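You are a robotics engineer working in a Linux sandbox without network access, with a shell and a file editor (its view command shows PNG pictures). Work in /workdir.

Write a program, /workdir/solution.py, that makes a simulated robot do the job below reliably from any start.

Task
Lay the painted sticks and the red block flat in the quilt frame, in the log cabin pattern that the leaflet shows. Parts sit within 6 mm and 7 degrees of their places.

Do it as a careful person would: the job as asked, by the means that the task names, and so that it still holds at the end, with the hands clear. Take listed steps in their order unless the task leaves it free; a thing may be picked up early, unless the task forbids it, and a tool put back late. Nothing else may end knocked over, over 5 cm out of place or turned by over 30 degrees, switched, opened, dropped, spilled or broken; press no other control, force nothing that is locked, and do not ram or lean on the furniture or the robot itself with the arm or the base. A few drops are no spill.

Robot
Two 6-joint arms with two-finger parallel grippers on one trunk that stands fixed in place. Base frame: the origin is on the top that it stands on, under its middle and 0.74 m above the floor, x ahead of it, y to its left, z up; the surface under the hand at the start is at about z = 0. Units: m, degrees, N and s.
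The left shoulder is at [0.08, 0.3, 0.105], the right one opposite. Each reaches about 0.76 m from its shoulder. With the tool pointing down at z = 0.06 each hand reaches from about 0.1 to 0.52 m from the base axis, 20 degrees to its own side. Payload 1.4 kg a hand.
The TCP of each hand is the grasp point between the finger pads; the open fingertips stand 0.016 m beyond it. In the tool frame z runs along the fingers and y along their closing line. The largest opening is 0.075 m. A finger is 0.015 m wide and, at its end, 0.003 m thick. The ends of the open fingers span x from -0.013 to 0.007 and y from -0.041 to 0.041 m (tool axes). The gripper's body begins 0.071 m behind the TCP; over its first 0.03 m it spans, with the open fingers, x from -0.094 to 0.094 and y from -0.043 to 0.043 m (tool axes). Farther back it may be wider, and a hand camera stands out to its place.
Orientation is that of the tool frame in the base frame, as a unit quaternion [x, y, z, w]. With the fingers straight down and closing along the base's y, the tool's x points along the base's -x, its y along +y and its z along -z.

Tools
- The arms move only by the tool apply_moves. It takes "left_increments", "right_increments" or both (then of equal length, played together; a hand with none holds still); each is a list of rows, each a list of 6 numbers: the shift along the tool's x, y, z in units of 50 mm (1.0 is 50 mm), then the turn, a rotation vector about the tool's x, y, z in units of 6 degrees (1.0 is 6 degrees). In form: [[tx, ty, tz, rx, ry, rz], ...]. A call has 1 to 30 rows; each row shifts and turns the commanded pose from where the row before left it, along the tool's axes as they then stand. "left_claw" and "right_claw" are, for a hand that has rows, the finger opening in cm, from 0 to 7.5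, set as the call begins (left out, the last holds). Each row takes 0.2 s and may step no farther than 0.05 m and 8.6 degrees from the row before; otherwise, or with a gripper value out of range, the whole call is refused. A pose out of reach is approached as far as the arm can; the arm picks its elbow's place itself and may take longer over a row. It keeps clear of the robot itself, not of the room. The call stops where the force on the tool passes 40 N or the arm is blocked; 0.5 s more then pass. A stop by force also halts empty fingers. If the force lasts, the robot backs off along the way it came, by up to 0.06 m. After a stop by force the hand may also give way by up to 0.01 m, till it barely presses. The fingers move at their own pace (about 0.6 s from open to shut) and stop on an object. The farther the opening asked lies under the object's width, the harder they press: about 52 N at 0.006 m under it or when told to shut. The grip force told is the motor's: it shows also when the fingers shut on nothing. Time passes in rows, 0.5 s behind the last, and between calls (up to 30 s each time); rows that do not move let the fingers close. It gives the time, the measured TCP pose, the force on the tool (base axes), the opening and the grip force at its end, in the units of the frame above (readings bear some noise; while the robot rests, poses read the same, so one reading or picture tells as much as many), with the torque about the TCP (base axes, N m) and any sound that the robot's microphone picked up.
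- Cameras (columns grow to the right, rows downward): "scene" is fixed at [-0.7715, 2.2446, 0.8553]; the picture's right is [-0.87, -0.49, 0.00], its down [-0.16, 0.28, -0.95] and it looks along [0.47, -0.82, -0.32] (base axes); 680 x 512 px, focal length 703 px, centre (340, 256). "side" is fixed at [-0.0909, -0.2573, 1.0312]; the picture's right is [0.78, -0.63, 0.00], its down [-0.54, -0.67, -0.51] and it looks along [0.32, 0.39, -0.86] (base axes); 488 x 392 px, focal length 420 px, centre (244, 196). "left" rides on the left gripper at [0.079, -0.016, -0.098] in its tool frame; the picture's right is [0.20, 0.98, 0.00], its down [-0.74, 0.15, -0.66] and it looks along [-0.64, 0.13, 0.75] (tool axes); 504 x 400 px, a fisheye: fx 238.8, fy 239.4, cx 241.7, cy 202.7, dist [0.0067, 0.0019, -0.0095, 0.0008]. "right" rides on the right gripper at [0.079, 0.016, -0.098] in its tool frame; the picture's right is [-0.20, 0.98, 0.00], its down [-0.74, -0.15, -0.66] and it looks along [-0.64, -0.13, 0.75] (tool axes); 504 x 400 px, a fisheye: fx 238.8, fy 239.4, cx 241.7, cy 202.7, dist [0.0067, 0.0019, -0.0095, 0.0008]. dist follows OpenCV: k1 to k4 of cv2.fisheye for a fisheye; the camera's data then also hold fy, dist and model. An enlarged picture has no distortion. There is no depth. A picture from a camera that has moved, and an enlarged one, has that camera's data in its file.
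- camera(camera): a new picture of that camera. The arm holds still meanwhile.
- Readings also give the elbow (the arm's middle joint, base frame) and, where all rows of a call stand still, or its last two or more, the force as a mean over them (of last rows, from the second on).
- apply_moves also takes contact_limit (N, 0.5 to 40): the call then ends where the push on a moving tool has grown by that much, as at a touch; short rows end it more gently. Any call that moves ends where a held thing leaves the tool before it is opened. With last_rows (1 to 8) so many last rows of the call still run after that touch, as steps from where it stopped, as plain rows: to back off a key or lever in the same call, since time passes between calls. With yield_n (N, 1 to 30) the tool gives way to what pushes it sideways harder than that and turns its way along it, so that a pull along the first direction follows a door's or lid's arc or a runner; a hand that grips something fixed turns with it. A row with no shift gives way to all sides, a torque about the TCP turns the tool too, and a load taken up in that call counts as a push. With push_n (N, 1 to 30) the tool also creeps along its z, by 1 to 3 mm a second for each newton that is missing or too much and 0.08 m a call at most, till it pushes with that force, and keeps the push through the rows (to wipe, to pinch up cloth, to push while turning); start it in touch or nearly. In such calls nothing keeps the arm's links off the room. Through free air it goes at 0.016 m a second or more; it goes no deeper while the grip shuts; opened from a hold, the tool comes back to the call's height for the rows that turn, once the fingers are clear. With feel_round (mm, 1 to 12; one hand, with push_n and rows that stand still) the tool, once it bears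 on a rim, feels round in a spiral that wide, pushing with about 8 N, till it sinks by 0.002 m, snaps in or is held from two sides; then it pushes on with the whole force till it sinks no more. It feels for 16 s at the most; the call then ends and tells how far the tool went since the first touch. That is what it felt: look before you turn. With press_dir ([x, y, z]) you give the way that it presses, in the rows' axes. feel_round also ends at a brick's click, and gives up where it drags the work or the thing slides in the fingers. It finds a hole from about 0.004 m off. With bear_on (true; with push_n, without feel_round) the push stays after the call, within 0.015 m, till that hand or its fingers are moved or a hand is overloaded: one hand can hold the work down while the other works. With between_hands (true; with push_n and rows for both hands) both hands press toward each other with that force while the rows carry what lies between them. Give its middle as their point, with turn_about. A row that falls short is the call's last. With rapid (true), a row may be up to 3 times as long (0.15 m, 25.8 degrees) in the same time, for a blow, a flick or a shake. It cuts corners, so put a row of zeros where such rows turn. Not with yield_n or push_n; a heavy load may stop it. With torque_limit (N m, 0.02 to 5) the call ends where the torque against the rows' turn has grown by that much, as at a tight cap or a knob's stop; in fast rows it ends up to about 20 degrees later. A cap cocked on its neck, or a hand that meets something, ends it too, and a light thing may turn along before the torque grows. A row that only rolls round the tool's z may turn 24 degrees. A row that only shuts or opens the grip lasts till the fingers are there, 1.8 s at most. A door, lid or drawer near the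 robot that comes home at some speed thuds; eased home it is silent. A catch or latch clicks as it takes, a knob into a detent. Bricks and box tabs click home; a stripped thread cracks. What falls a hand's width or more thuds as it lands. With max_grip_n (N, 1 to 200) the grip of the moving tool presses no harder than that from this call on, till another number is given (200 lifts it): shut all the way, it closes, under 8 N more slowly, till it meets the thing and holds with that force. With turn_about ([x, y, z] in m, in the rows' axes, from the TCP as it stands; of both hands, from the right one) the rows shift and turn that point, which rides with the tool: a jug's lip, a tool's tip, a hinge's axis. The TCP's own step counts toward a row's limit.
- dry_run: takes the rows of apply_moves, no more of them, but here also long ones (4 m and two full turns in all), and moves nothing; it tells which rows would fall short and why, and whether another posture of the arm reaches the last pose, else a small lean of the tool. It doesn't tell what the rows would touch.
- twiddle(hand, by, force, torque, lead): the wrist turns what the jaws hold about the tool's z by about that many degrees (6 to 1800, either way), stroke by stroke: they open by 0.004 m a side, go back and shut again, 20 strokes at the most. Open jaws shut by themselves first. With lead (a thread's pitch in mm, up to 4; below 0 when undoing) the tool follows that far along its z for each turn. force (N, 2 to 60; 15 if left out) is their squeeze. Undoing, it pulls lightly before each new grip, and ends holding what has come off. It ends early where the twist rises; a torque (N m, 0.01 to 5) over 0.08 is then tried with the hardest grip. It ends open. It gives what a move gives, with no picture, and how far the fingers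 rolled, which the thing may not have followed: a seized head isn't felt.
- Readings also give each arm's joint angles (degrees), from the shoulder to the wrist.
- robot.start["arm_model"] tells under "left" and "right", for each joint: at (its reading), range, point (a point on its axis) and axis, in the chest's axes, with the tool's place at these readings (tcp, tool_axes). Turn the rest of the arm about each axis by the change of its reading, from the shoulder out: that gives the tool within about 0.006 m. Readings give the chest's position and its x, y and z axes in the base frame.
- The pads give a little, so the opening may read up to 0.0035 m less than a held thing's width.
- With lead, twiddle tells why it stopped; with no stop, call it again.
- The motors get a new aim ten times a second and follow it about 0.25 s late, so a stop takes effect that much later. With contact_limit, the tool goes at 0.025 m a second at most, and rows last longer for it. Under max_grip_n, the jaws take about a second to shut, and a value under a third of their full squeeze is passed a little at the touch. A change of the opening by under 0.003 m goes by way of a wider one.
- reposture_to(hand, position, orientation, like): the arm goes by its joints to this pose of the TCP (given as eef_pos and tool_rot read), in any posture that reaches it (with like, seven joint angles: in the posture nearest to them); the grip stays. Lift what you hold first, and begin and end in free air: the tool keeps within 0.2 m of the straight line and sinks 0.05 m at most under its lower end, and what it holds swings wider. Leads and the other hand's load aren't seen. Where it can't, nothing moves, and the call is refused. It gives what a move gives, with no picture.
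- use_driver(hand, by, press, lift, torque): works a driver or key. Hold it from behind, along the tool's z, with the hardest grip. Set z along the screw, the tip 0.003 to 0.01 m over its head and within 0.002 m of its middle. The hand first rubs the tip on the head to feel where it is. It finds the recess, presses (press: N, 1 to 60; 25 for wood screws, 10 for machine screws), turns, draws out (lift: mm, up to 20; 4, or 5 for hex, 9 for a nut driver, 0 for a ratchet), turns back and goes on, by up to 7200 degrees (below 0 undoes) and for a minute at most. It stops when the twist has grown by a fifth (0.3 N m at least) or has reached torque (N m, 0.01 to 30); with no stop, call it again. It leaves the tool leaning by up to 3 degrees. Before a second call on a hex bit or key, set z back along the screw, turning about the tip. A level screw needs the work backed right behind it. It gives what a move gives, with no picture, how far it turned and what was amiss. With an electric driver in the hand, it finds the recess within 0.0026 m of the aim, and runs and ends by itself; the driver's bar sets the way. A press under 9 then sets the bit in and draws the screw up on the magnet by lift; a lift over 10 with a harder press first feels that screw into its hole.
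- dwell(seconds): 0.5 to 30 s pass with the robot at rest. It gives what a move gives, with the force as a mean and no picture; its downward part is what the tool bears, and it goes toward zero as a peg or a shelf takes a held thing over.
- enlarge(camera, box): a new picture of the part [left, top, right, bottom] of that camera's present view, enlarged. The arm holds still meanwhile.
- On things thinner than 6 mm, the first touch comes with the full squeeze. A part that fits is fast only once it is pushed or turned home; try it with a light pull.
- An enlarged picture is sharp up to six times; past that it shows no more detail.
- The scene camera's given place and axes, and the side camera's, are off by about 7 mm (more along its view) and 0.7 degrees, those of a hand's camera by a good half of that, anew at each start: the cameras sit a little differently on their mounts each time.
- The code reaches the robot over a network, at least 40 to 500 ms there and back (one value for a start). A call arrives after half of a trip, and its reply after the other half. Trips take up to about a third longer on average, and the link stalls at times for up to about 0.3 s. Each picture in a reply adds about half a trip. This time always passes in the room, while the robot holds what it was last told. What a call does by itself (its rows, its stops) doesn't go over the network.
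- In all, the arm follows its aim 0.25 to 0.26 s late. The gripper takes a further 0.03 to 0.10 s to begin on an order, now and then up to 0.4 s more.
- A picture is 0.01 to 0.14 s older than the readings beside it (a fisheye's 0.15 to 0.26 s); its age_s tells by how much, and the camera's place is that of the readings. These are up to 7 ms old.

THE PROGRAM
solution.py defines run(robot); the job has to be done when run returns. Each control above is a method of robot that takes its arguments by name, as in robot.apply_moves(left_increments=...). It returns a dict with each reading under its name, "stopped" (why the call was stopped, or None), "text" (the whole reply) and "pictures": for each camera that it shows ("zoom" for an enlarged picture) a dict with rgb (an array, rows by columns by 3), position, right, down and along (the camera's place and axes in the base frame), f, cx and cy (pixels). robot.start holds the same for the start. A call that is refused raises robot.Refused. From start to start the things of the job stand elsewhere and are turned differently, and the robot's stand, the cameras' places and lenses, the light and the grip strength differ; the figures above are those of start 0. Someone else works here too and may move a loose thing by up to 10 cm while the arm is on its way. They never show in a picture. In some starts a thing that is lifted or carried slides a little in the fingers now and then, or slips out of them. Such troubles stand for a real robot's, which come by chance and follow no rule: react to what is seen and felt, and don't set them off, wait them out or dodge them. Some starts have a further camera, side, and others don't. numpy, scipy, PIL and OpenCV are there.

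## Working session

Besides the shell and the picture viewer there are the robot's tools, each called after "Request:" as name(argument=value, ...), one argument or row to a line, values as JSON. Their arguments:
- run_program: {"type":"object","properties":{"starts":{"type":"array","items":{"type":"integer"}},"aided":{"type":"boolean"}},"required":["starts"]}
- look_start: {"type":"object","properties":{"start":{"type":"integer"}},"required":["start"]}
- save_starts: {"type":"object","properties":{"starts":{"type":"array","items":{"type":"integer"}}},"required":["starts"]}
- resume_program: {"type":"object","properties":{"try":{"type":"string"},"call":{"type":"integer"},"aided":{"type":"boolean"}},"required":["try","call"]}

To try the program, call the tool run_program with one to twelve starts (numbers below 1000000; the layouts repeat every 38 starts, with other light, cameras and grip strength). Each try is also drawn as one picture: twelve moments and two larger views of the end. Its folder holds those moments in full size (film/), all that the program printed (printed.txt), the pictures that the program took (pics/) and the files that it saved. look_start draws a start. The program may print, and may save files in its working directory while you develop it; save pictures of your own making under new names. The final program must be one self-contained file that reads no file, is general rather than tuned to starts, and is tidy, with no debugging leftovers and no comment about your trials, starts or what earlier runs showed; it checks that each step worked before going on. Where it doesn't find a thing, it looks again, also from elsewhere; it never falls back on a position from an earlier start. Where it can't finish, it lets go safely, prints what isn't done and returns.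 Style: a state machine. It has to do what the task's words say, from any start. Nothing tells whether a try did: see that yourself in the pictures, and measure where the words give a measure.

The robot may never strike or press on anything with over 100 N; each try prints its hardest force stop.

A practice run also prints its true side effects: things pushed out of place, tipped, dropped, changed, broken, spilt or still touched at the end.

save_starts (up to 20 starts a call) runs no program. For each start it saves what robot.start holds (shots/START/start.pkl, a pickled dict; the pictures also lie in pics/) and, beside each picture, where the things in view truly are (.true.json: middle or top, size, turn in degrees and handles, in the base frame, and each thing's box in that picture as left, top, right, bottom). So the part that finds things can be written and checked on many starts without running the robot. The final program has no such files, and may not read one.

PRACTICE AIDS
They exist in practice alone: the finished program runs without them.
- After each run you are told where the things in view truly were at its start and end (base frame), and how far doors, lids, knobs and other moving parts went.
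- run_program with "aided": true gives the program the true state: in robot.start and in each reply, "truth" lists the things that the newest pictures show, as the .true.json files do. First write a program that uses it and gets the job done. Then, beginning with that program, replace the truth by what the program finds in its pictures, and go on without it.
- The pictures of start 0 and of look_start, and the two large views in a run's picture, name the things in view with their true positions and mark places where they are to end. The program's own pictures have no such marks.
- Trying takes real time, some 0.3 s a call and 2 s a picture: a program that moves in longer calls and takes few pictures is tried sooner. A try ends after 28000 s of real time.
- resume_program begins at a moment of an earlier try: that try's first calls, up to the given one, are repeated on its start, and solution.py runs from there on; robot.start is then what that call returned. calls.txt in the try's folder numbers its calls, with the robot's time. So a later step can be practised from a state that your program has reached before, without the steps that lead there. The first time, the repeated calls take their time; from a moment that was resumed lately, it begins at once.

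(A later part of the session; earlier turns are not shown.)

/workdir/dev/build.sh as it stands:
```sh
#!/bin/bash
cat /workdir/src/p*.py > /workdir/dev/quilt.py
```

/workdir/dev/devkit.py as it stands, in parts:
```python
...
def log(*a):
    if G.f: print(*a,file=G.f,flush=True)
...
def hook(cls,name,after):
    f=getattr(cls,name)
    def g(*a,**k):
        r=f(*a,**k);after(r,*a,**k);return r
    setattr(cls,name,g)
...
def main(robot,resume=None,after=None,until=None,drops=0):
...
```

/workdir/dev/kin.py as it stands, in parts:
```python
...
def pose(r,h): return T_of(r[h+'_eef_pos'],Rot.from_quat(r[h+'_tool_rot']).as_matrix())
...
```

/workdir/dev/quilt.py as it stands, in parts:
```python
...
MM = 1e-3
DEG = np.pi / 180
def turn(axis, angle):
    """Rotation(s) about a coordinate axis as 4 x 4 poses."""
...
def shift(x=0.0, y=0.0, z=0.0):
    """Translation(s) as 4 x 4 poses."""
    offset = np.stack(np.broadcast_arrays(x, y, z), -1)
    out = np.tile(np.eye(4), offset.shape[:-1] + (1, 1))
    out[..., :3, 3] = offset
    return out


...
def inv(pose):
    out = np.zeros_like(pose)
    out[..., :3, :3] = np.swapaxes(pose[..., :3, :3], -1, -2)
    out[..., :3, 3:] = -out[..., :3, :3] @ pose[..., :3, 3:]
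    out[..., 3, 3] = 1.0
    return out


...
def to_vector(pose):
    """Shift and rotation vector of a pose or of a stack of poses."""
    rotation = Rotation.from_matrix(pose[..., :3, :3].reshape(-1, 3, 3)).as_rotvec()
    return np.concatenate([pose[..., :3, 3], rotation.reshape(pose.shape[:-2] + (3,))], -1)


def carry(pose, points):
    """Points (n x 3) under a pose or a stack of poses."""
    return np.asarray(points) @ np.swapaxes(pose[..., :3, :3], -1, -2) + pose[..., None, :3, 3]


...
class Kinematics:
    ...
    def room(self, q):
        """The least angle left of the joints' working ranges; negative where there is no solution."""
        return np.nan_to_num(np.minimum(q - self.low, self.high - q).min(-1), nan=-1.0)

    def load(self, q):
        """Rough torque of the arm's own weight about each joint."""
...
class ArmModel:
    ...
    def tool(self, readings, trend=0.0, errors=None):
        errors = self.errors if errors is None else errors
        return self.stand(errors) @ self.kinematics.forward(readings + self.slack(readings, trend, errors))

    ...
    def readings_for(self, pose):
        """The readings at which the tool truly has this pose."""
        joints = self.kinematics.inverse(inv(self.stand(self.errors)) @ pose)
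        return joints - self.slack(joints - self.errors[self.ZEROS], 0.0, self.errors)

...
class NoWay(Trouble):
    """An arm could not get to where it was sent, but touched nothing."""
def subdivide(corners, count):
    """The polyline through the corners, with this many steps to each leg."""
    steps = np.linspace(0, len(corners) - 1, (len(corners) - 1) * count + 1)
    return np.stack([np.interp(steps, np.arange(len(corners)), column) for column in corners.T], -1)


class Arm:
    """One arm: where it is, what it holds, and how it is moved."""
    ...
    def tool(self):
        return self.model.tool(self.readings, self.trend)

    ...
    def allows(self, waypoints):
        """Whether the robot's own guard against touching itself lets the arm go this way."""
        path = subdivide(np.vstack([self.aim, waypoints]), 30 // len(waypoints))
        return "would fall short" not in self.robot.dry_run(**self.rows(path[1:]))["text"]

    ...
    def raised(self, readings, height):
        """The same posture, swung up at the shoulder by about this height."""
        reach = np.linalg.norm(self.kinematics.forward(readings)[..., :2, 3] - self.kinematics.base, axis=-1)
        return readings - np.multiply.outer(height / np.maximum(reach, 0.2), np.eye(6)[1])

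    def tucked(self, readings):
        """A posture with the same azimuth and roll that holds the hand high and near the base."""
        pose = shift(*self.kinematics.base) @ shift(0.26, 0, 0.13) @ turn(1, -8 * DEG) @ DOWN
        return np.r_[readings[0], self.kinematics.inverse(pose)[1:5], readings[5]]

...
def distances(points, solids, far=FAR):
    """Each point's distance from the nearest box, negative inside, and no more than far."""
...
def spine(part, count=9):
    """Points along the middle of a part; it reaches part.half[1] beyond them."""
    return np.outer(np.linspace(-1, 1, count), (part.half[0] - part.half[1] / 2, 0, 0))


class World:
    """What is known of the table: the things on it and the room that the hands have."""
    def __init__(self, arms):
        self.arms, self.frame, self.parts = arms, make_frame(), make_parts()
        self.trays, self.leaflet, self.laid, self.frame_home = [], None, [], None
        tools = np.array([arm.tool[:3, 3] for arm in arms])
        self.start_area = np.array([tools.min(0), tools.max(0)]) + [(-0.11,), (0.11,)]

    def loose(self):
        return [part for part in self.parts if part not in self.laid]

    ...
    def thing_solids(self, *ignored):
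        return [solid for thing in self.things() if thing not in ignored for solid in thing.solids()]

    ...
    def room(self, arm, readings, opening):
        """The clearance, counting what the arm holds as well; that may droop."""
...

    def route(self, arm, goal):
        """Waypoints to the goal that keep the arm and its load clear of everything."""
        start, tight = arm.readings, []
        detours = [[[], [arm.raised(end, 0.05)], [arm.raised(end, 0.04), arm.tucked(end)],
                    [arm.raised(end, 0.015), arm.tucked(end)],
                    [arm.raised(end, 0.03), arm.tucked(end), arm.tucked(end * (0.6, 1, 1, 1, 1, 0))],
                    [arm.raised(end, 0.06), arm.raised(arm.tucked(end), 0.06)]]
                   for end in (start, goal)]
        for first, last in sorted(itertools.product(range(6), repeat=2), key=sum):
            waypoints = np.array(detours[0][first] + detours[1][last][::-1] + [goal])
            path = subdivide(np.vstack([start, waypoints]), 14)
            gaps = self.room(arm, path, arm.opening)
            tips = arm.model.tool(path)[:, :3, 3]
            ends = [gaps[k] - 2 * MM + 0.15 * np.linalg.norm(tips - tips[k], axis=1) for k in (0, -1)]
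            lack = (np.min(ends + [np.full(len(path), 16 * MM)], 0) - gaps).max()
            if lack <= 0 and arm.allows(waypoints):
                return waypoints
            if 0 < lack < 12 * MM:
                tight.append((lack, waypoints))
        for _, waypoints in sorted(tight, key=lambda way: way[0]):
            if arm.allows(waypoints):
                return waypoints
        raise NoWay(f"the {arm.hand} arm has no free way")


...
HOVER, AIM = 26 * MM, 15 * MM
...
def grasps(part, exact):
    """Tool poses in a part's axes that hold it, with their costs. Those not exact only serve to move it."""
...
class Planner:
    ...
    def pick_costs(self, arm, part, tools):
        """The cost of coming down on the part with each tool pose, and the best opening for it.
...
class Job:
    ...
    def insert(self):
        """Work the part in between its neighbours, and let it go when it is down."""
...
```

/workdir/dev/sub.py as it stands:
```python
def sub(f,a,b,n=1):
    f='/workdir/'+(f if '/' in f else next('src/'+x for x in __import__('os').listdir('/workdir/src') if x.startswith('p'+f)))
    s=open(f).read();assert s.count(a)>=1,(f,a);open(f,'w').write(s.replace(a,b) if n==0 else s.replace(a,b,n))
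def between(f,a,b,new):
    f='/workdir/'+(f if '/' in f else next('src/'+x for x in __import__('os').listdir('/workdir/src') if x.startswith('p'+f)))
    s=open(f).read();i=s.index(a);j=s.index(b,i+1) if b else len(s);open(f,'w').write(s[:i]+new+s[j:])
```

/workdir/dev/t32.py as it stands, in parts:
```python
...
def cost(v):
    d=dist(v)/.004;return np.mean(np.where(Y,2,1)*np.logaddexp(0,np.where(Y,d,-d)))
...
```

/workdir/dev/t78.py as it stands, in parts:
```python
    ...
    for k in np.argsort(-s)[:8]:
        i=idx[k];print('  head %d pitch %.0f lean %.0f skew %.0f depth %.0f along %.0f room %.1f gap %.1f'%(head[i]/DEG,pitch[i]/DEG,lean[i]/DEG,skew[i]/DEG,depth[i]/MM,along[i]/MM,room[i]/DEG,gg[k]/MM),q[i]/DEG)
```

```bash
cd /workdir/dev; cat > pm.py <<'E'
import sys,glob,cv2,numpy as np
run,a,b,step,cols,sc=sys.argv[1],*map(int,sys.argv[2:6]),float(sys.argv[6])
fs=sorted((int(f.split('/')[-1].split('_')[0]),f) for f in glob.glob(f'/workdir/runs/{run}/pics/*.png'))
ims=[]
for n,f in [x for x in fs if a<=x[0]<=b][::step]:
    im=cv2.resize(cv2.imread(f)[:340],None,fx=sc,fy=sc,interpolation=cv2.INTER_AREA);cv2.putText(im,f.split('/')[-1][:-4],(3,14),0,.5,(0,255,255),1);ims.append(im)
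while len(ims)%cols: ims.append(ims[0]*0)
cv2.imwrite('/workdir/v/a.png',np.vstack([np.hstack(ims[i:i+cols]) for i in range(0,len(ims),cols)]))
E
python pm.py 040_start101 438 532 1 6 0.5
```

```text
(no output)
```

View /workdir/v/a.png

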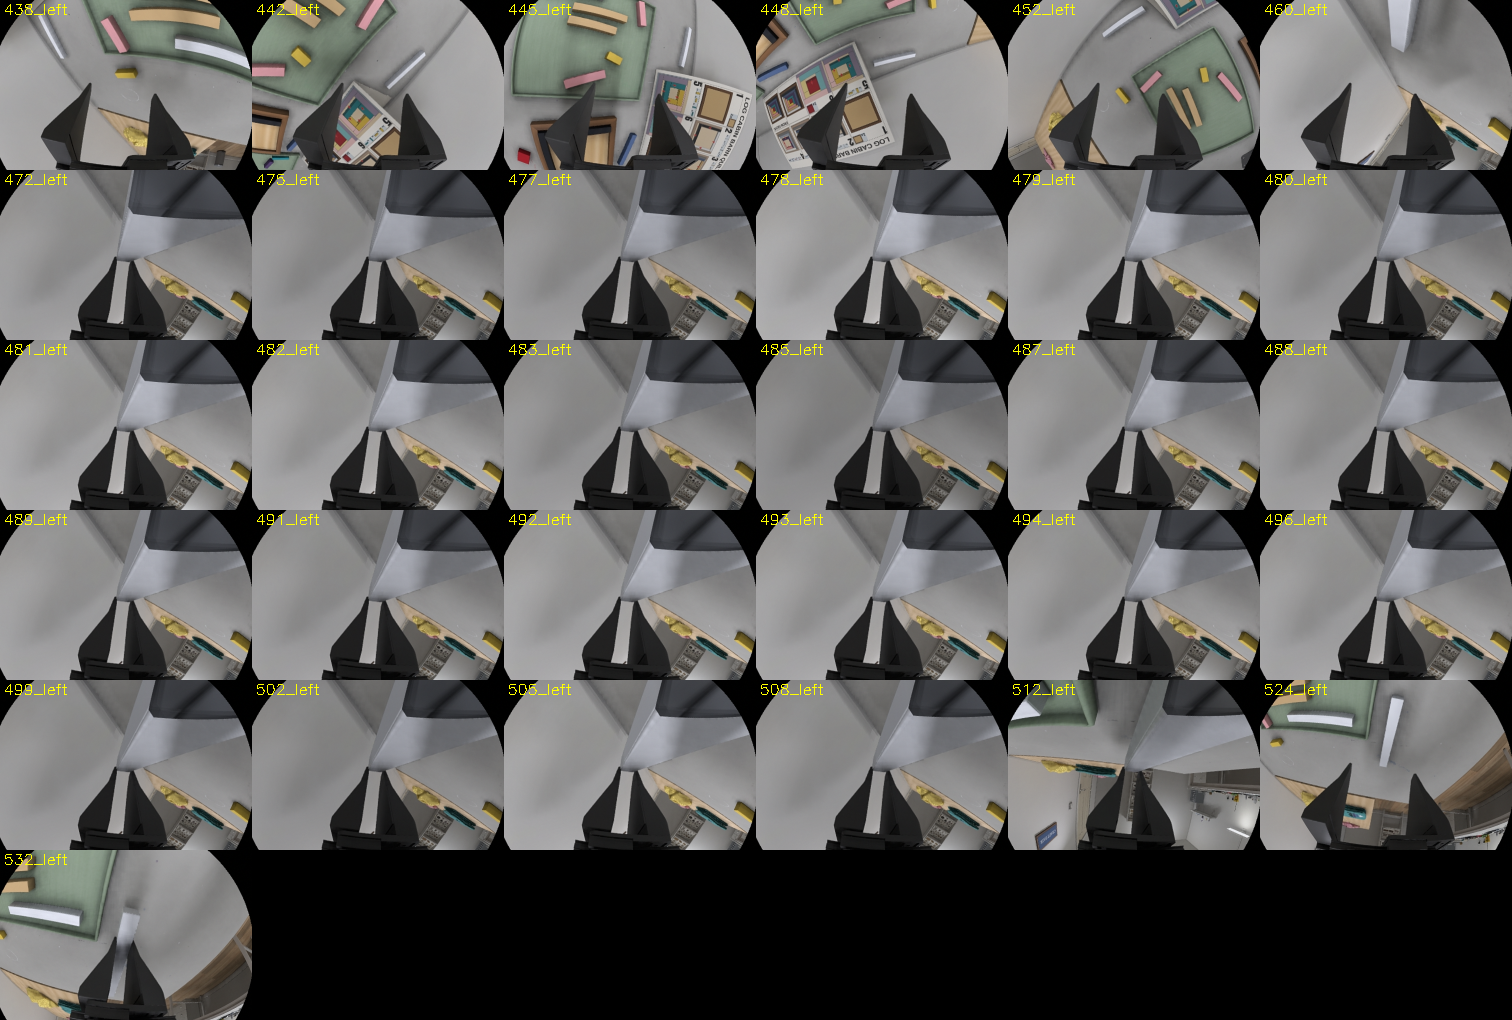

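```bash
cd /workdir/dev; python - <<'E'
import glob
for run,calls in (('040_start101',(800,819,828)),('040_start106',(667,686,707))):
    L=[l.split() for l in open(f'/workdir/runs/{run}/calls.txt')]
    cams=[int(l[0]) for l in L if l[-1]=='camera']
    ps=sorted(int(f.split('/')[-1].split('_')[0]) for f in glob.glob(f'/workdir/runs/{run}/pics/*.png'));ps=[p for p in ps if p]
    print(run,len(cams),len(ps),[(c,p) for c,p in zip(cams,ps) if calls[0]-25<c<calls[-1]+35])
E
```

```text
040_start101 237 237 [(780, 838), (784, 842), (788, 846), (801, 859), (805, 863), (809, 867), (820, 879), (824, 883), (829, 888), (842, 901), (846, 905), (860, 920)]
040_start106 161 161 [(648, 693), (653, 698), (657, 703), (668, 714), (672, 718), (676, 722), (687, 734), (691, 738), (695, 742), (708, 755), (712, 759), (726, 774), (734, 782), (738, 786)]
```

```bash
cd /workdir/dev; python - <<'E'
import cv2,glob,numpy as np
rows=[]
for run,ns in (('040_start101',(846,867,883,905)),('040_start106',(703,722,742,782))):
    r=[]
    for n in ns:
        f=glob.glob(f'/workdir/runs/{run}/pics/{n}_*.png')[0];im=cv2.imread(f)[:330,60:440];cv2.putText(im,run[-3:]+' '+f.split('/')[-1][:-4],(3,16),0,.55,(0,255,255),1);r.append(im)
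    rows.append(np.hstack(r))
cv2.imwrite('/workdir/v/a.png',np.vstack(rows))
E
sed -n '658,668p' ../runs/040_start106/calls.txt | tr '\n' ';'
```

```text
658 868.5 s apply_moves;659 870.1 s apply_moves;660 871.6 s apply_moves;661 874.0 s apply_moves;662 876.4 s apply_moves;663 878.6 s apply_moves;664 880.8 s apply_moves;665 886.2 s apply_moves;666 888.2 s apply_moves;667 889.0 s reposture_to;668 889.1 s camera;
```

View /workdir/v/a.png

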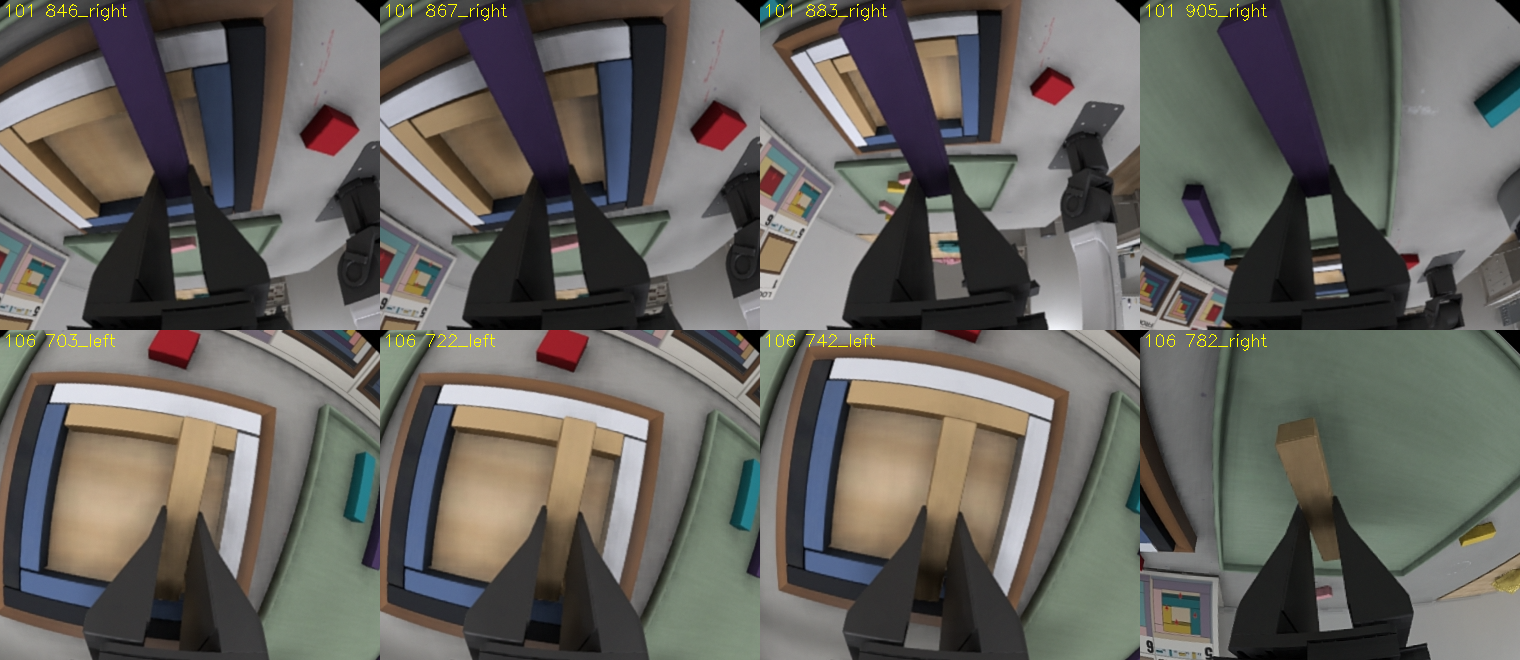

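```bash
cd /workdir/dev; ls ../runs/041_start101/st | grep '^s2[0-9][0-9]_' | tr '\n' ' '; cat > t86.py <<'E'
import sys,glob,time,devkit
from quilt import *
np.set_printoptions(precision=1,suppress=True,linewidth=220)
Arm.allows=lambda *a:True
Arm.ready_fingers=lambda *a:None
f=sorted(glob.glob('/workdir/runs/041_start101/st/s2*_drag.pkl'))[0]
n,_,job=devkit.load(f);job.planner.use=lambda a:None
part,w,P=job.part,job.world,job.planner;arm=job.arms[0];job.arm=arm
print('\n',part.name,to_vector(part.pose)*devkit.U,'leaflet',w.leaflet.pose[:2,3])
rg=np.random.default_rng(1);home=part.pose
for exact in (True,False):
    G,c=grasps(part,exact);cost=P.pick_costs(arm,part,home@G)[0]+c
    ok=np.flatnonzero(cost<36);print('exact',exact,len(ok),cost.min())
    for i in rg.permutation(ok)[:6]:
        arm.held=None;g=G[i];q=arm.model.readings_for(home@g)
        arm.held,arm.hold,arm.opening=part,inv(g),.0165
        arm.readings=arm.raised(q,HOVER+6*MM+.2*np.linalg.norm(arm.hold[:3,3]))
        spot=P.spot(arm,part,g)
        if spot is None: print('  no spot');continue
        t=time.process_time()
        try:
            wp=w.route(arm,arm.model.readings_for(shift(z=HOVER)@spot@g));r=(len(wp),round(w.room(arm,subdivide(np.vstack([arm.readings,wp]),14),arm.opening).min()*1e3))
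        except NoWay as e: r='NO WAY'
        print('  cost %.0f'%cost[i],'grasp',g[:3,3]*1e3,g[:3,2].round(2).tolist(),'room here %.0f'%(w.room(arm,arm.readings[None],.0165)[0]*1e3),'spot',spot[:2,3]*1e3,r,'%.1fs'%(time.process_time()-t))
    arm.held=None
E
python t86.py
```

```text
s203_judge.pkl s203_push.pkl s210_check.pkl s214_choose.pkl s214_judge.pkl s214_search.pkl s220_choose.pkl s220_drag.pkl s220_plan.pkl s238_choose.pkl s238_plan.pkl s242_approach.pkl s247_grasp.pkl s258_bring.pkl s263_insert.pkl s275_check.pkl s279_judge.pkl s279_push.pkl s286_check.pkl s290_choose.pkl s290_judge.pkl s290_plan.pkl s294_approach.pkl s298_grasp.pkl 
 long white stick [676.1 520.8   8.5   0.   -0.1  79.9] leaflet [0.5 0.2]
exact True 0 inf
exact False 0 inf
```

```bash
cd /workdir/dev; cat > t87.py <<'E'
"""collect hard held states: (state file, part pose, grasp, goal) -> hard.pkl"""
import sys,glob,time,pickle,devkit
from quilt import *
np.set_printoptions(precision=1,suppress=True,linewidth=220)
Arm.allows=lambda *a:True
Arm.ready_fingers=lambda *a:None
rg=np.random.default_rng(1);cases=[];t0=time.time()
files=[sorted(glob.glob('/workdir/runs/041_start101/st/s2*_drag.pkl'))[0],'/workdir/runs/038_start87/st/s278_approach.pkl']
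for f in files:
  devkit.RGB.clear();n,_,job=devkit.load(f);job.planner.use=lambda a:None
  part,w,P=job.part,job.world,job.planner;arm=job.arms[0];job.arm=arm;home=part.pose
  for k in range(14):
    arm.held=None
    part.pose=shift(-rg.uniform(0,.05),rg.uniform(-.02,.03))@home@turn(2,rg.normal()*.25)
    if distances(carry(part.pose,spine(part)),w.thing_solids(part)).min()<.012: continue
    G,c=grasps(part,False);cost=P.pick_costs(arm,part,part.pose@G)[0]+c
    ok=np.flatnonzero(cost<30);ok=ok[np.argsort(cost[ok])][:30]
    for i in rg.permutation(ok)[:2]:
        arm.held=None;g=G[i];q=arm.model.readings_for(part.pose@g)
        arm.held,arm.hold,arm.opening=part,inv(g),.0165
        arm.readings=arm.raised(q,HOVER+6*MM+.2*np.linalg.norm(arm.hold[:3,3]))
        spot=P.spot(arm,part,g)
        if spot is None: print('  no spot');continue
        goal=arm.model.readings_for(shift(z=HOVER)@spot@g);cases.append((f,part.pose,g,arm.readings,goal))
    if time.time()-t0>(250 if f==files[0] else 500): break
pickle.dump(cases,open('hard.pkl','wb'));print(len(cases))
E
cat > t88.py <<'E'
import sys,glob,time,pickle,devkit
from quilt import *
np.set_printoptions(precision=0,suppress=True,linewidth=220)
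Arm.allows=lambda *a:True
last=None
for f,pose,g,q,goal in pickle.load(open('hard.pkl','rb')):
    if f!=last: devkit.RGB.clear();job=devkit.load(f)[2];last=f;job.world.random=np.random.default_rng(0)
    part,w,arm=job.part,job.world,job.arms[0];part.pose=pose
    arm.held,arm.hold,arm.opening,arm.readings=part,inv(g),.0165,q;t=time.process_time()
    try:
        wp=w.route(arm,goal);gaps=w.room(arm,subdivide(np.vstack([q,wp]),14),arm.opening);r=(len(wp),round(gaps.min()*1e3))
    except NoWay: r='NO WAY'
    print(f[18:26],pose[:2,3]*1e3,'along %.0f'%(g[0,3]*1e3),'q',q/DEG,'->',goal/DEG,'here %.0f'%(w.room(arm,q[None],.0165)[0]*1e3),r,'%.1fs'%(time.process_time()-t))
E
python t87.py && python t88.py
```

```text
37
start101 [650. 548.] along 59 q [ 24.  58.  35.  36. -25. -43.] -> [-50.  27.  87.  30.  43.  15.] here 25 (3, 10) 1.1s
start101 [650. 548.] along 59 q [ 22.  63.  25.  44. -32. -50.] -> [-54.  26.  88.  32.  45.  19.] here 20 (3, 8) 1.2s
start101 [660. 522.] along 59 q [ 21.  66.  19.  45. -22. -30.] -> [-55.  25.  87.  35.  44.  31.] here 8 NO WAY 1.1s
start101 [660. 522.] along 59 q [ 21.  66.  19.  45. -22. -30.] -> [-55.  25.  87.  36.  44.  31.] here 8 NO WAY 1.1s
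start101 [661. 523.] along 59 q [ 22.  58.  35.  35. -23. -41.] -> [-50.  27.  87.  30.  43.  15.] here 4 NO WAY 1.4s
start101 [627. 549.] along -11 q [ 20.  49.  46.  42. -17. -19.] -> [ 16. -20. 129.  53. -40. -59.] here 15 (2, 15) 0.1s
start101 [627. 549.] along -58 q [ 17.  38.  63.  35. -19. -21.] -> [-52.  -1. 117.  27.  23.  22.] here 13 (4, 13) 1.2s
start101 [646. 514.] along 59 q [ 19.  64.  21.  45. -24. -21.] -> [-57.  21.  94.  28.  38.  34.] here 4 NO WAY 1.9s
start101 [646. 514.] along 59 q [ 21.  58.  35.  35. -17. -26.] -> [-55.  25.  87.  35.  44.  31.] here 6 NO WAY 1.8s
start101 [635. 535.] along 58 q [ 20.  61.  27.  49. -39. -59.] -> [-55.  22.  95.  23.  39.   9.] here 5 NO WAY 2.0s
start101 [635. 535.] along 59 q [ 23.  52.  47.  30. -25. -43.] -> [-50.  27.  87.  30.  43.  15.] here 13 NO WAY 2.1s
start101 [633. 545.] along -58 q [ 16.  39.  63.  34. -19. -34.] -> [-48.   2. 113.  31.  31.  20.] here 5 (4, 5) 1.5s
start101 [633. 545.] along -55 q [ 20.  52.  34.  63.  -9. -35.] -> [ 18. -27. 129.  59. -22. -63.] here 20 (2, 18) 0.2s
start101 [638. 511.] along 59 q [ 20.  59.  31.  40. -21. -18.] -> [-57.  21.  93.  28.  38.  34.] here 5 NO WAY 2.1s
start101 [638. 511.] along -32 q [ 20.  43.  56.  39.  -3. -33.] -> [-47.  19.  90.  55.  38.  30.] here 9 (3, 9) 1.9s
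start101 [644. 541.] along 59 q [ 21.  56.  36.  42. -36. -54.] -> [-50.  27.  87.  30.  43.  15.] here 11 NO WAY 2.1s
start101 [644. 541.] along 59 q [ 20.  65.  19.  56. -42. -64.] -> [-54.  26.  88.  32.  45.  19.] here 11 NO WAY 2.1s
start87/ [578. 790.] along -73 q [45. 57. 31. 41.  4.  5.] -> [-70.  -4. 115.  54. -45. -74.] here 25 (4, 9) 2.2s
start87/ [578. 790.] along -73 q [ 42.  57.  31.  41. -10.  -9.] -> [-69.  -7. 118.  55. -45. -74.] here 25 (4, 13) 2.0s
start87/ [549. 780.] along -32 q [46. 63. 19. 47.  7. 20.] -> [-63.   2. 109.  57. -46. -64.] here 25 (4, 21) 1.6s
start87/ [549. 780.] along -53 q [50. 60. 25. 48. 21. 36.] -> [-65.  -9. 120.  44. -42. -47.] here 25 (4, 19) 1.4s
start87/ [578. 760.] along -72 q [41. 61. 19. 57. -3. -2.] -> [-63. -11. 118.  51. -34. -59.] here 25 (4, 17) 1.4s
start87/ [578. 760.] along -53 q [41. 57. 31. 42. -3. -2.] -> [-62.   1. 109.  56. -45. -74.] here 25 (4, 19) 1.4s
start87/ [587. 755.] along -53 q [ 38.  58.  28.  42. -11. -23.] -> [-61.  -6. 118.  45. -43. -73.] here 25 (4, 19) 1.4s
start87/ [587. 755.] along -73 q [ 34.  59.  23.  51. -26. -27.] -> [-65.  -7. 117.  52. -44. -68.] here 25 (4, 17) 1.3s
start87/ [558. 754.] along -52 q [48. 55. 33. 43. 13. 15.] -> [-62.  -1. 111.  56. -45. -74.] here 25 (4, 19) 0.9s
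start87/ [558. 754.] along -31 q [46. 63. 20. 48. 13. 14.] -> [-62.  -0. 112.  54. -45. -74.] here 25 (4, 21) 0.9s
start87/ [578. 767.] along -52 q [46. 64. 18. 48. 11. 25.] -> [-63.   7. 103.  65. -47. -75.] here 25 (4, 19) 0.9s
start87/ [578. 767.] along -70 q [44. 61. 21. 51.  0. 29.] -> [ 28.  -3. 113.  64. -43. -57.] here 25 (2, 17) 0.1s
start87/ [583. 777.] along -53 q [46. 61. 25. 42. 11. 36.] -> [-68.   4. 108.  61. -49. -60.] here 25 (4, 19) 1.4s
start87/ [583. 777.] along -73 q [48. 62. 20. 49. 13. 15.] -> [-66.  -1. 113.  59. -46. -80.] here 25 (4, 17) 1.7s
start87/ [546. 743.] along -10 q [45. 63. 21. 48. 17. 31.] -> [-59.   8. 102.  61. -47. -70.] here 25 (5, 19) 0.7s
start87/ [546. 743.] along -52 q [50. 55. 33. 47. 25. 41.] -> [-67.   1. 110.  60. -47. -69.] here 25 (4, 19) 1.3s
start87/ [548. 786.] along -53 q [49. 60. 24. 47. 14. 16.] -> [-62.   1. 110.  55. -45. -74.] here 25 (4, 19) 1.4s
start87/ [548. 786.] along -53 q [49. 60. 25. 46. 14. 16.] -> [-62.   1. 110.  54. -45. -74.] here 25 (4, 19) 1.5s
start87/ [575. 760.] along -73 q [44. 49. 45. 35.  6.  7.] -> [-68. -12. 123.  47. -43. -62.] here 25 (4, 17) 1.5s
start87/ [575. 760.] along -53 q [41. 55. 35. 38. -2. 11.] -> [-66.  -4. 115.  52. -45. -58.] here 25 (4, 19) 1.5s
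```

```bash
cd /workdir/dev; python - <<'E'
from sub import *
between('70','    def route(self, arm, goal):',None,'''    def shortage(self, arm, corners, count):
        """How much room is missing at this many points on each leg of a route; near its ends less is needed."""
        path = subdivide(corners, count)
        gaps, tips = self.room(arm, path, arm.opening), arm.model.tool(path)[:, :3, 3]
        ends = [gaps[k] - 2 * MM + 0.15 * np.linalg.norm(tips - tips[k], axis=1) for k in (0, -1)]
        return np.min(ends + [np.full(len(path), 16 * MM)], 0) - gaps

    def bent(self, arm, corners):
        """The route with the corners beside its tight places pushed about at random, wherever that gives more room."""
        corners = subdivide(corners, 2)
        lacks = np.maximum(self.shortage(arm, corners, 8), 0)
        for _ in range(300):
            if not lacks.any():
                break
            place = self.random.choice(len(lacks), p=lacks / lacks.sum()) / 8
            pull = np.maximum(1 - np.abs(np.arange(len(corners)) - place) / self.random.uniform(1, 3), 0)
            pull[[0, -1]] = 0
            tried = corners + np.outer(pull, DEG * self.random.normal(0, (5, 4, 5, 8, 8, 12)))
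            if (arm.kinematics.room(tried) >= np.minimum(arm.kinematics.room(corners), 0)).all():
                new = np.maximum(self.shortage(arm, tried, 8), 0)
                if new @ new < lacks @ lacks:
                    corners, lacks = tried, new
        return corners

    def route(self, arm, goal):
        """Waypoints to the goal that keep the arm and its load clear of everything, or nearly so."""
        start, tight = arm.readings, []
        detours = [[[], [arm.raised(end, 0.05)], [arm.raised(end, 0.04), arm.tucked(end)],
                    [arm.raised(end, 0.015), arm.tucked(end)],
                    [arm.raised(end, 0.03), arm.tucked(end), arm.tucked(end * (0.6, 1, 1, 1, 1, 0))],
                    [arm.raised(end, 0.06), arm.raised(arm.tucked(end), 0.06)]]
                   for end in (start, goal)]
        for first, last in sorted(itertools.product(range(6), repeat=2), key=sum):
            corners = np.array([start, *detours[0][first], *detours[1][last][::-1], goal])
            lack = self.shortage(arm, corners, 14).max()
            if lack <= 0 and arm.allows(corners[1:]):
                return corners[1:]
            if lack > 0:
                tight.append((lack, corners))
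        for rank, (lack, corners) in enumerate(sorted(tight, key=lambda way: way[0])):
            if lack >= 12 * MM and arm.held and rank < 2:
                corners = self.bent(arm, corners)
                lack = self.shortage(arm, corners, 14).max()
            if lack < 12 * MM and arm.allows(corners[1:]):
                return corners[1:]
        raise NoWay(f"the {arm.hand} arm has no free way")


''')
sub('70','''        self.trays, self.leaflet, self.laid, self.frame_home = [], None, [], None
''','''        self.trays, self.leaflet, self.laid, self.frame_home = [], None, [], None
        self.random = np.random.default_rng(1)
''')
E
./build.sh; awk 'length>120' quilt.py; python t88.py | head -17
```

```text
start101 [650. 548.] along 59 q [ 24.  58.  35.  36. -25. -43.] -> [-50.  27.  87.  30.  43.  15.] here 25 (3, 10) 1.5s
start101 [650. 548.] along 59 q [ 22.  63.  25.  44. -32. -50.] -> [-54.  26.  88.  32.  45.  19.] here 20 (3, 8) 1.2s
start101 [660. 522.] along 59 q [ 21.  66.  19.  45. -22. -30.] -> [-55.  25.  87.  35.  44.  31.] here 8 (6, 8) 1.3s
start101 [660. 522.] along 59 q [ 21.  66.  19.  45. -22. -30.] -> [-55.  25.  87.  36.  44.  31.] here 8 (6, 8) 1.4s
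start101 [661. 523.] along 59 q [ 22.  58.  35.  35. -23. -41.] -> [-50.  27.  87.  30.  43.  15.] here 4 (6, 4) 1.3s
start101 [627. 549.] along -11 q [ 20.  49.  46.  42. -17. -19.] -> [ 16. -20. 129.  53. -40. -59.] here 15 (2, 15) 0.1s
start101 [627. 549.] along -58 q [ 17.  38.  63.  35. -19. -21.] -> [-52.  -1. 117.  27.  23.  22.] here 13 (4, 13) 0.9s
start101 [646. 514.] along 59 q [ 19.  64.  21.  45. -24. -21.] -> [-57.  21.  94.  28.  38.  34.] here 4 (6, 4) 1.4s
start101 [646. 514.] along 59 q [ 21.  58.  35.  35. -17. -26.] -> [-55.  25.  87.  35.  44.  31.] here 6 (6, 6) 1.4s
start101 [635. 535.] along 58 q [ 20.  61.  27.  49. -39. -59.] -> [-55.  22.  95.  23.  39.   9.] here 5 (6, 5) 1.4s
start101 [635. 535.] along 59 q [ 23.  52.  47.  30. -25. -43.] -> [-50.  27.  87.  30.  43.  15.] here 13 (6, 13) 1.2s
start101 [633. 545.] along -58 q [ 16.  39.  63.  34. -19. -34.] -> [-48.   2. 113.  31.  31.  20.] here 5 (4, 5) 0.8s
start101 [633. 545.] along -55 q [ 20.  52.  34.  63.  -9. -35.] -> [ 18. -27. 129.  59. -22. -63.] here 20 (2, 18) 0.1s
start101 [638. 511.] along 59 q [ 20.  59.  31.  40. -21. -18.] -> [-57.  21.  93.  28.  38.  34.] here 5 (6, 5) 1.6s
start101 [638. 511.] along -32 q [ 20.  43.  56.  39.  -3. -33.] -> [-47.  19.  90.  55.  38.  30.] here 9 (3, 9) 1.1s
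start101 [644. 541.] along 59 q [ 21.  56.  36.  42. -36. -54.] -> [-50.  27.  87.  30.  43.  15.] here 11 (6, 11) 1.2s
start101 [644. 541.] along 59 q [ 20.  65.  19.  56. -42. -64.] -> [-54.  26.  88.  32.  45.  19.] here 11 (6, 11) 1.5s
```

```bash
cd /workdir/dev; cat sol_far.py; cat > sol_bent.py <<'E'
import sys
sys.path.insert(0,'/workdir/dev')
import devkit
from quilt import *
def after(job,robot):
    devkit.hook(World,'bent',lambda r,w,arm,c:devkit.log('   BENT',len(r),'%.1f -> %.1f'%(w.shortage(arm,c,14).max()*1e3,w.shortage(arm,r,14).max()*1e3)))
    state=job.begin
    while state!=job.choose: state=state()
    w=job.world;job.part=part=w.parts[2];loose=w.loose
    w.loose=lambda:[part]+[p for p in loose() if p is not part]
    job.planner.whim=3
    job.run(job.choose)
def run(robot):
    devkit.main(robot,after=after,until=lambda job,n:n=='insert' or job.troubles>6 or job.rounds>8)
E
cp sol_bent.py ../solution.py
```

```text
import sys
sys.path.insert(0,'/workdir/dev')
import devkit
from devkit import *
ORDER=['red block','short yellow stick','short beige stick']
World.loose=lambda s:sorted([p for p in s.parts if p not in s.laid],key=lambda p:ORDER.index(p.name) if p.name in ORDER else 9)
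def relay(self):
    return self.put_down
def done(r,job):
    print(job.part.name,'fetched after',job.rounds,'rounds');ORDER.remove(job.part.name)
Job.bring=relay
hook(Job,'put_down',done)
def tr(r,job):
    t=G.truth.get(job.part.name);log('   truth',t and (t['centre'],t['yaw'],t['tilt']))
hook(Job,'drag',tr)
def until(job,n):
    if n=='choose' and job.rounds>9 and job.part.name in ORDER: print(job.part.name,'GIVEN UP');ORDER.remove(job.part.name)
    return not ORDER
def run(robot):
    devkit.main(robot,until=until)
```

Request:
run_program(
  starts=[101,139,177],
)

```text
start 101: the program crashed; ended at 236 s after 117 calls; force stops 0; side effects: none; picture: runs/042_start101/film.png
truly, at the start (base frame, m): quilt frame middle [0.314, 0.168, 0.01], turned -89.0 degrees; red block middle [0.156, 0.173, 0.009], turned 65.0 degrees; short yellow stick middle [0.397, 0.42, 0.014], turned -20.0 degrees; long yellow stick middle [0.471, 0.656, 0.009], turned -172.0 degrees; short teal stick middle [0.104, -0.134, 0.009], turned -137.0 degrees; long teal stick middle [0.427, 0.027, 0.014], turned -174.0 degrees; short pink stick middle [0.456, 0.552, 0.014], turned 101.0 degrees; long pink stick middle [0.336, 0.372, 0.014], turned -164.0 degrees; short purple stick middle [0.375, -0.052, 0.014], turned -111.0 degrees; long purple stick middle [0.428, -0.288, 0.009], turned -155.0 degrees; short beige stick middle [0.339, 0.488, 0.014], turned 174.0 degrees; long beige stick middle [0.352, 0.522, 0.014], turned -3.0 degrees; short blue stick middle [0.471, 0.149, 0.009], turned -106.0 degrees; long blue stick middle [0.429, -0.191, 0.014], turned 168.0 degrees; short white stick middle [0.282, 0.571, 0.014], turned -4.0 degrees; long white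 stick middle [0.664, 0.517, 0.009], turned -100.0 degrees
truly, at the end (base frame, m): quilt frame middle [0.314, 0.168, 0.01], turned -89.0 degrees; red block middle [0.156, 0.173, 0.009], turned 65.0 degrees; short yellow stick middle [0.397, 0.42, 0.014], turned -20.0 degrees; long yellow stick middle [0.471, 0.656, 0.009], turned -172.0 degrees; short teal stick middle [0.104, -0.134, 0.009], turned -137.0 degrees; long teal stick middle [0.427, 0.027, 0.014], turned -174.0 degrees; short pink stick middle [0.456, 0.552, 0.014], turned 101.0 degrees; long pink stick middle [0.336, 0.372, 0.014], turned -164.0 degrees; short purple stick middle [0.375, -0.052, 0.014], turned -111.0 degrees; long purple stick middle [0.428, -0.288, 0.009], turned -155.0 degrees; short beige stick middle [0.339, 0.488, 0.014], turned 174.0 degrees; long beige stick middle [0.352, 0.522, 0.014], turned -3.0 degrees; short blue stick middle [0.471, 0.149, 0.009], turned -106.0 degrees; long blue stick middle [0.429, -0.191, 0.014], turned 168.0 degrees; short white stick middle [0.282, 0.571, 0.014], turned -4.0 degrees; long white stick middle [0.664, 0.517, 0.009], turned -100.0 degrees
Traceback (most recent call last):
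  File "solution.py", line 14, in run
    devkit.main(robot,after=after,until=lambda job,n:n=='insert' or job.troubles>6 or job.rounds>8)
    ~~~~~~~~~~~^^^^^^^^^^^^^^^^^^^^^^^^^^^^^^^^^^^^^^^^^^^^^^^^^^^^^^^^^^^^^^^^^^^^^^^^^^^^^^^^^^^^
  File "/workdir/dev/devkit.py", line 137, in main
    if after: after(job,robot)
              ~~~~~^^^^^^^^^^^
  File "solution.py", line 12, in after
    job.run(job.choose)
    ~~~~~~~^^^^^^^^^^^^
  File "/workdir/dev/quilt.py", line 1699, in run
    state = state()
  File "/workdir/dev/devkit.py", line 127, in g
    if self.charted or n in('chart','calibrate'): P(open(f'st/s{G.calls}_{n}.pkl','wb')).dump((G.calls,n,self))
                                                  ~~~~~~~~~~~~~~~~~~~~~~~~~~~~~~~~~~~~~~~~~~~^^^^^^^^^^^^^^^^^^
AttributeError: Can't get local object 'after.<locals>.<lambda>'

start 139: the program crashed; ended at 214 s after 117 calls; force stops 0; side effects: none; picture: runs/042_start139/film.png
truly, at the start (base frame, m): quilt frame middle [0.314, 0.168, 0.01], turned -89.0 degrees; red block middle [0.156, 0.173, 0.009], turned 65.0 degrees; short yellow stick middle [0.397, 0.42, 0.014], turned -20.0 degrees; long yellow stick middle [0.471, 0.656, 0.009], turned -172.0 degrees; short teal stick middle [0.104, -0.134, 0.009], turned -137.0 degrees; long teal stick middle [0.427, 0.027, 0.014], turned -174.0 degrees; short pink stick middle [0.456, 0.552, 0.014], turned 101.0 degrees; long pink stick middle [0.336, 0.372, 0.014], turned -164.0 degrees; short purple stick middle [0.375, -0.052, 0.014], turned -111.0 degrees; long purple stick middle [0.428, -0.288, 0.009], turned -155.0 degrees; short beige stick middle [0.339, 0.488, 0.014], turned 174.0 degrees; long beige stick middle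 [0.352, 0.522, 0.014], turned -3.0 degrees; short blue stick middle [0.471, 0.149, 0.009], turned -106.0 degrees; long blue stick middle [0.429, -0.191, 0.014], turned 168.0 degrees; short white stick middle [0.282, 0.571, 0.014], turned -4.0 degrees; long white stick middle [0.664, 0.517, 0.009], turned -100.0 degrees
truly, at the end (base frame, m): quilt frame middle [0.314, 0.168, 0.01], turned -89.0 degrees; red block middle [0.156, 0.173, 0.009], turned 65.0 degrees; short yellow stick middle [0.397, 0.42, 0.014], turned -20.0 degrees; long yellow stick middle [0.471, 0.656, 0.009], turned -172.0 degrees; short teal stick middle [0.104, -0.134, 0.009], turned -137.0 degrees; long teal stick middle [0.427, 0.027, 0.014], turned -174.0 degrees; short pink stick middle [0.456, 0.552, 0.014], turned 101.0 degrees; long pink stick middle [0.336, 0.372, 0.014], turned -164.0 degrees; short purple stick middle [0.375, -0.052, 0.014], turned -111.0 degrees; long purple stick middle [0.428, -0.288, 0.009], turned -155.0 degrees; short beige stick middle [0.339, 0.488, 0.014], turned 174.0 degrees; long beige stick middle [0.352, 0.522, 0.014], turned -3.0 degrees; short blue stick middle [0.471, 0.149, 0.009], turned -106.0 degrees; long blue stick middle [0.429, -0.191, 0.014], turned 168.0 degrees; short white stick middle [0.282, 0.571, 0.014], turned -4.0 degrees; long white stick middle [0.664, 0.517, 0.009], turned -100.0 degrees
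Traceback (most recent call last):
  File "solution.py", line 14, in run
    devkit.main(robot,after=after,until=lambda job,n:n=='insert' or job.troubles>6 or job.rounds>8)
    ~~~~~~~~~~~^^^^^^^^^^^^^^^^^^^^^^^^^^^^^^^^^^^^^^^^^^^^^^^^^^^^^^^^^^^^^^^^^^^^^^^^^^^^^^^^^^^^
  File "/workdir/dev/devkit.py", line 137, in main
    if after: after(job,robot)
              ~~~~~^^^^^^^^^^^
  File "solution.py", line 12, in after
    job.run(job.choose)
    ~~~~~~~^^^^^^^^^^^^
  File "/workdir/dev/quilt.py", line 1699, in run
    state = state()
  File "/workdir/dev/devkit.py", line 127, in g
    if self.charted or n in('chart','calibrate'): P(open(f'st/s{G.calls}_{n}.pkl','wb')).dump((G.calls,n,self))
                                                  ~~~~~~~~~~~~~~~~~~~~~~~~~~~~~~~~~~~~~~~~~~~^^^^^^^^^^^^^^^^^^
AttributeError: Can't get local object 'after.<locals>.<lambda>'

start 177: the program crashed; ended at 206 s after 119 calls; force stops 0; side effects: none; picture: runs/042_start177/film.png
truly, at the start (base frame, m): quilt frame middle [0.314, 0.168, 0.01], turned -89.0 degrees; red block middle [0.156, 0.173, 0.009], turned 65.0 degrees; short yellow stick middle [0.397, 0.42, 0.014], turned -20.0 degrees; long yellow stick middle [0.471, 0.656, 0.009], turned -172.0 degrees; short teal stick middle [0.104, -0.134, 0.009], turned -137.0 degrees; long teal stick middle [0.427, 0.027, 0.014], turned -174.0 degrees; short pink stick middle [0.456, 0.552, 0.014], turned 101.0 degrees; long pink stick middle [0.336, 0.372, 0.014], turned -164.0 degrees; short purple stick middle [0.375, -0.052, 0.014], turned -111.0 degrees; long purple stick middle [0.428, -0.288, 0.009], turned -155.0 degrees; short beige stick middle [0.339, 0.488, 0.014], turned 174.0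 degrees; long beige stick middle [0.352, 0.522, 0.014], turned -3.0 degrees; short blue stick middle [0.471, 0.149, 0.009], turned -106.0 degrees; long blue stick middle [0.429, -0.191, 0.014], turned 168.0 degrees; short white stick middle [0.282, 0.571, 0.014], turned -4.0 degrees; long white stick middle [0.664, 0.517, 0.009], turned -100.0 degrees
truly, at the end (base frame, m): quilt frame middle [0.314, 0.168, 0.01], turned -89.0 degrees; red block middle [0.156, 0.173, 0.009], turned 65.0 degrees; short yellow stick middle [0.397, 0.42, 0.014], turned -20.0 degrees; long yellow stick middle [0.471, 0.656, 0.009], turned -172.0 degrees; short teal stick middle [0.104, -0.134, 0.009], turned -137.0 degrees; long teal stick middle [0.427, 0.027, 0.014], turned -174.0 degrees; short pink stick middle [0.456, 0.552, 0.014], turned 101.0 degrees; long pink stick middle [0.336, 0.372, 0.014], turned -164.0 degrees; short purple stick middle [0.375, -0.052, 0.014], turned -111.0 degrees; long purple stick middle [0.428, -0.288, 0.009], turned -155.0 degrees; short beige stick middle [0.339, 0.488, 0.014], turned 174.0 degrees; long beige stick middle [0.352, 0.522, 0.014], turned -3.0 degrees; short blue stick middle [0.471, 0.149, 0.009], turned -106.0 degrees; long blue stick middle [0.429, -0.191, 0.014], turned 168.0 degrees; short white stick middle [0.282, 0.571, 0.014], turned -4.0 degrees; long white stick middle [0.664, 0.517, 0.009], turned -100.0 degrees
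Traceback (most recent call last):
  File "solution.py", line 14, in run
    devkit.main(robot,after=after,until=lambda job,n:n=='insert' or job.troubles>6 or job.rounds>8)
    ~~~~~~~~~~~^^^^^^^^^^^^^^^^^^^^^^^^^^^^^^^^^^^^^^^^^^^^^^^^^^^^^^^^^^^^^^^^^^^^^^^^^^^^^^^^^^^^
  File "/workdir/dev/devkit.py", line 137, in main
    if after: after(job,robot)
              ~~~~~^^^^^^^^^^^
  File "solution.py", line 12, in after
    job.run(job.choose)
    ~~~~~~~^^^^^^^^^^^^
  File "/workdir/dev/quilt.py", line 1699, in run
    state = state()
  File "/workdir/dev/devkit.py", line 127, in g
    if self.charted or n in('chart','calibrate'): P(open(f'st/s{G.calls}_{n}.pkl','wb')).dump((G.calls,n,self))
                                                  ~~~~~~~~~~~~~~~~~~~~~~~~~~~~~~~~~~~~~~~~~~~^^^^^^^^^^^^^^^^^^
AttributeError: Can't get local object 'after.<locals>.<lambda>'
```

```bash
cd /workdir; cp dev/final_040.py solution.py; for d in runs/042_*; do echo == $d; grep -E 'BENT|TROUBLE|STOP|SOUND|APPROACH|DRAG|PUT_DOWN|BRING|SEARCH|LOCATE|hunt|END|Trace' $d/log.txt | cut -c1-170; done
```

```text
== runs/042_start101
   hunt 0.18 (array([588.5, 444.3,  43.6]), 'yaw 18 tilt 25') None
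Traceback (most recent call last):
END 117 235.2 laid 0 troubles 0
== runs/042_start139
   hunt 0.39 (array([664.8, 520.5,  16. ]), 'yaw 72 tilt 12') None
Traceback (most recent call last):
END 117 213.2 laid 0 troubles 0
== runs/042_start177
   hunt 0.40 (array([666.1, 521. ,  15.7]), 'yaw 72 tilt 15') None
Traceback (most recent call last):
END 119 205.9 laid 0 troubles 0
```

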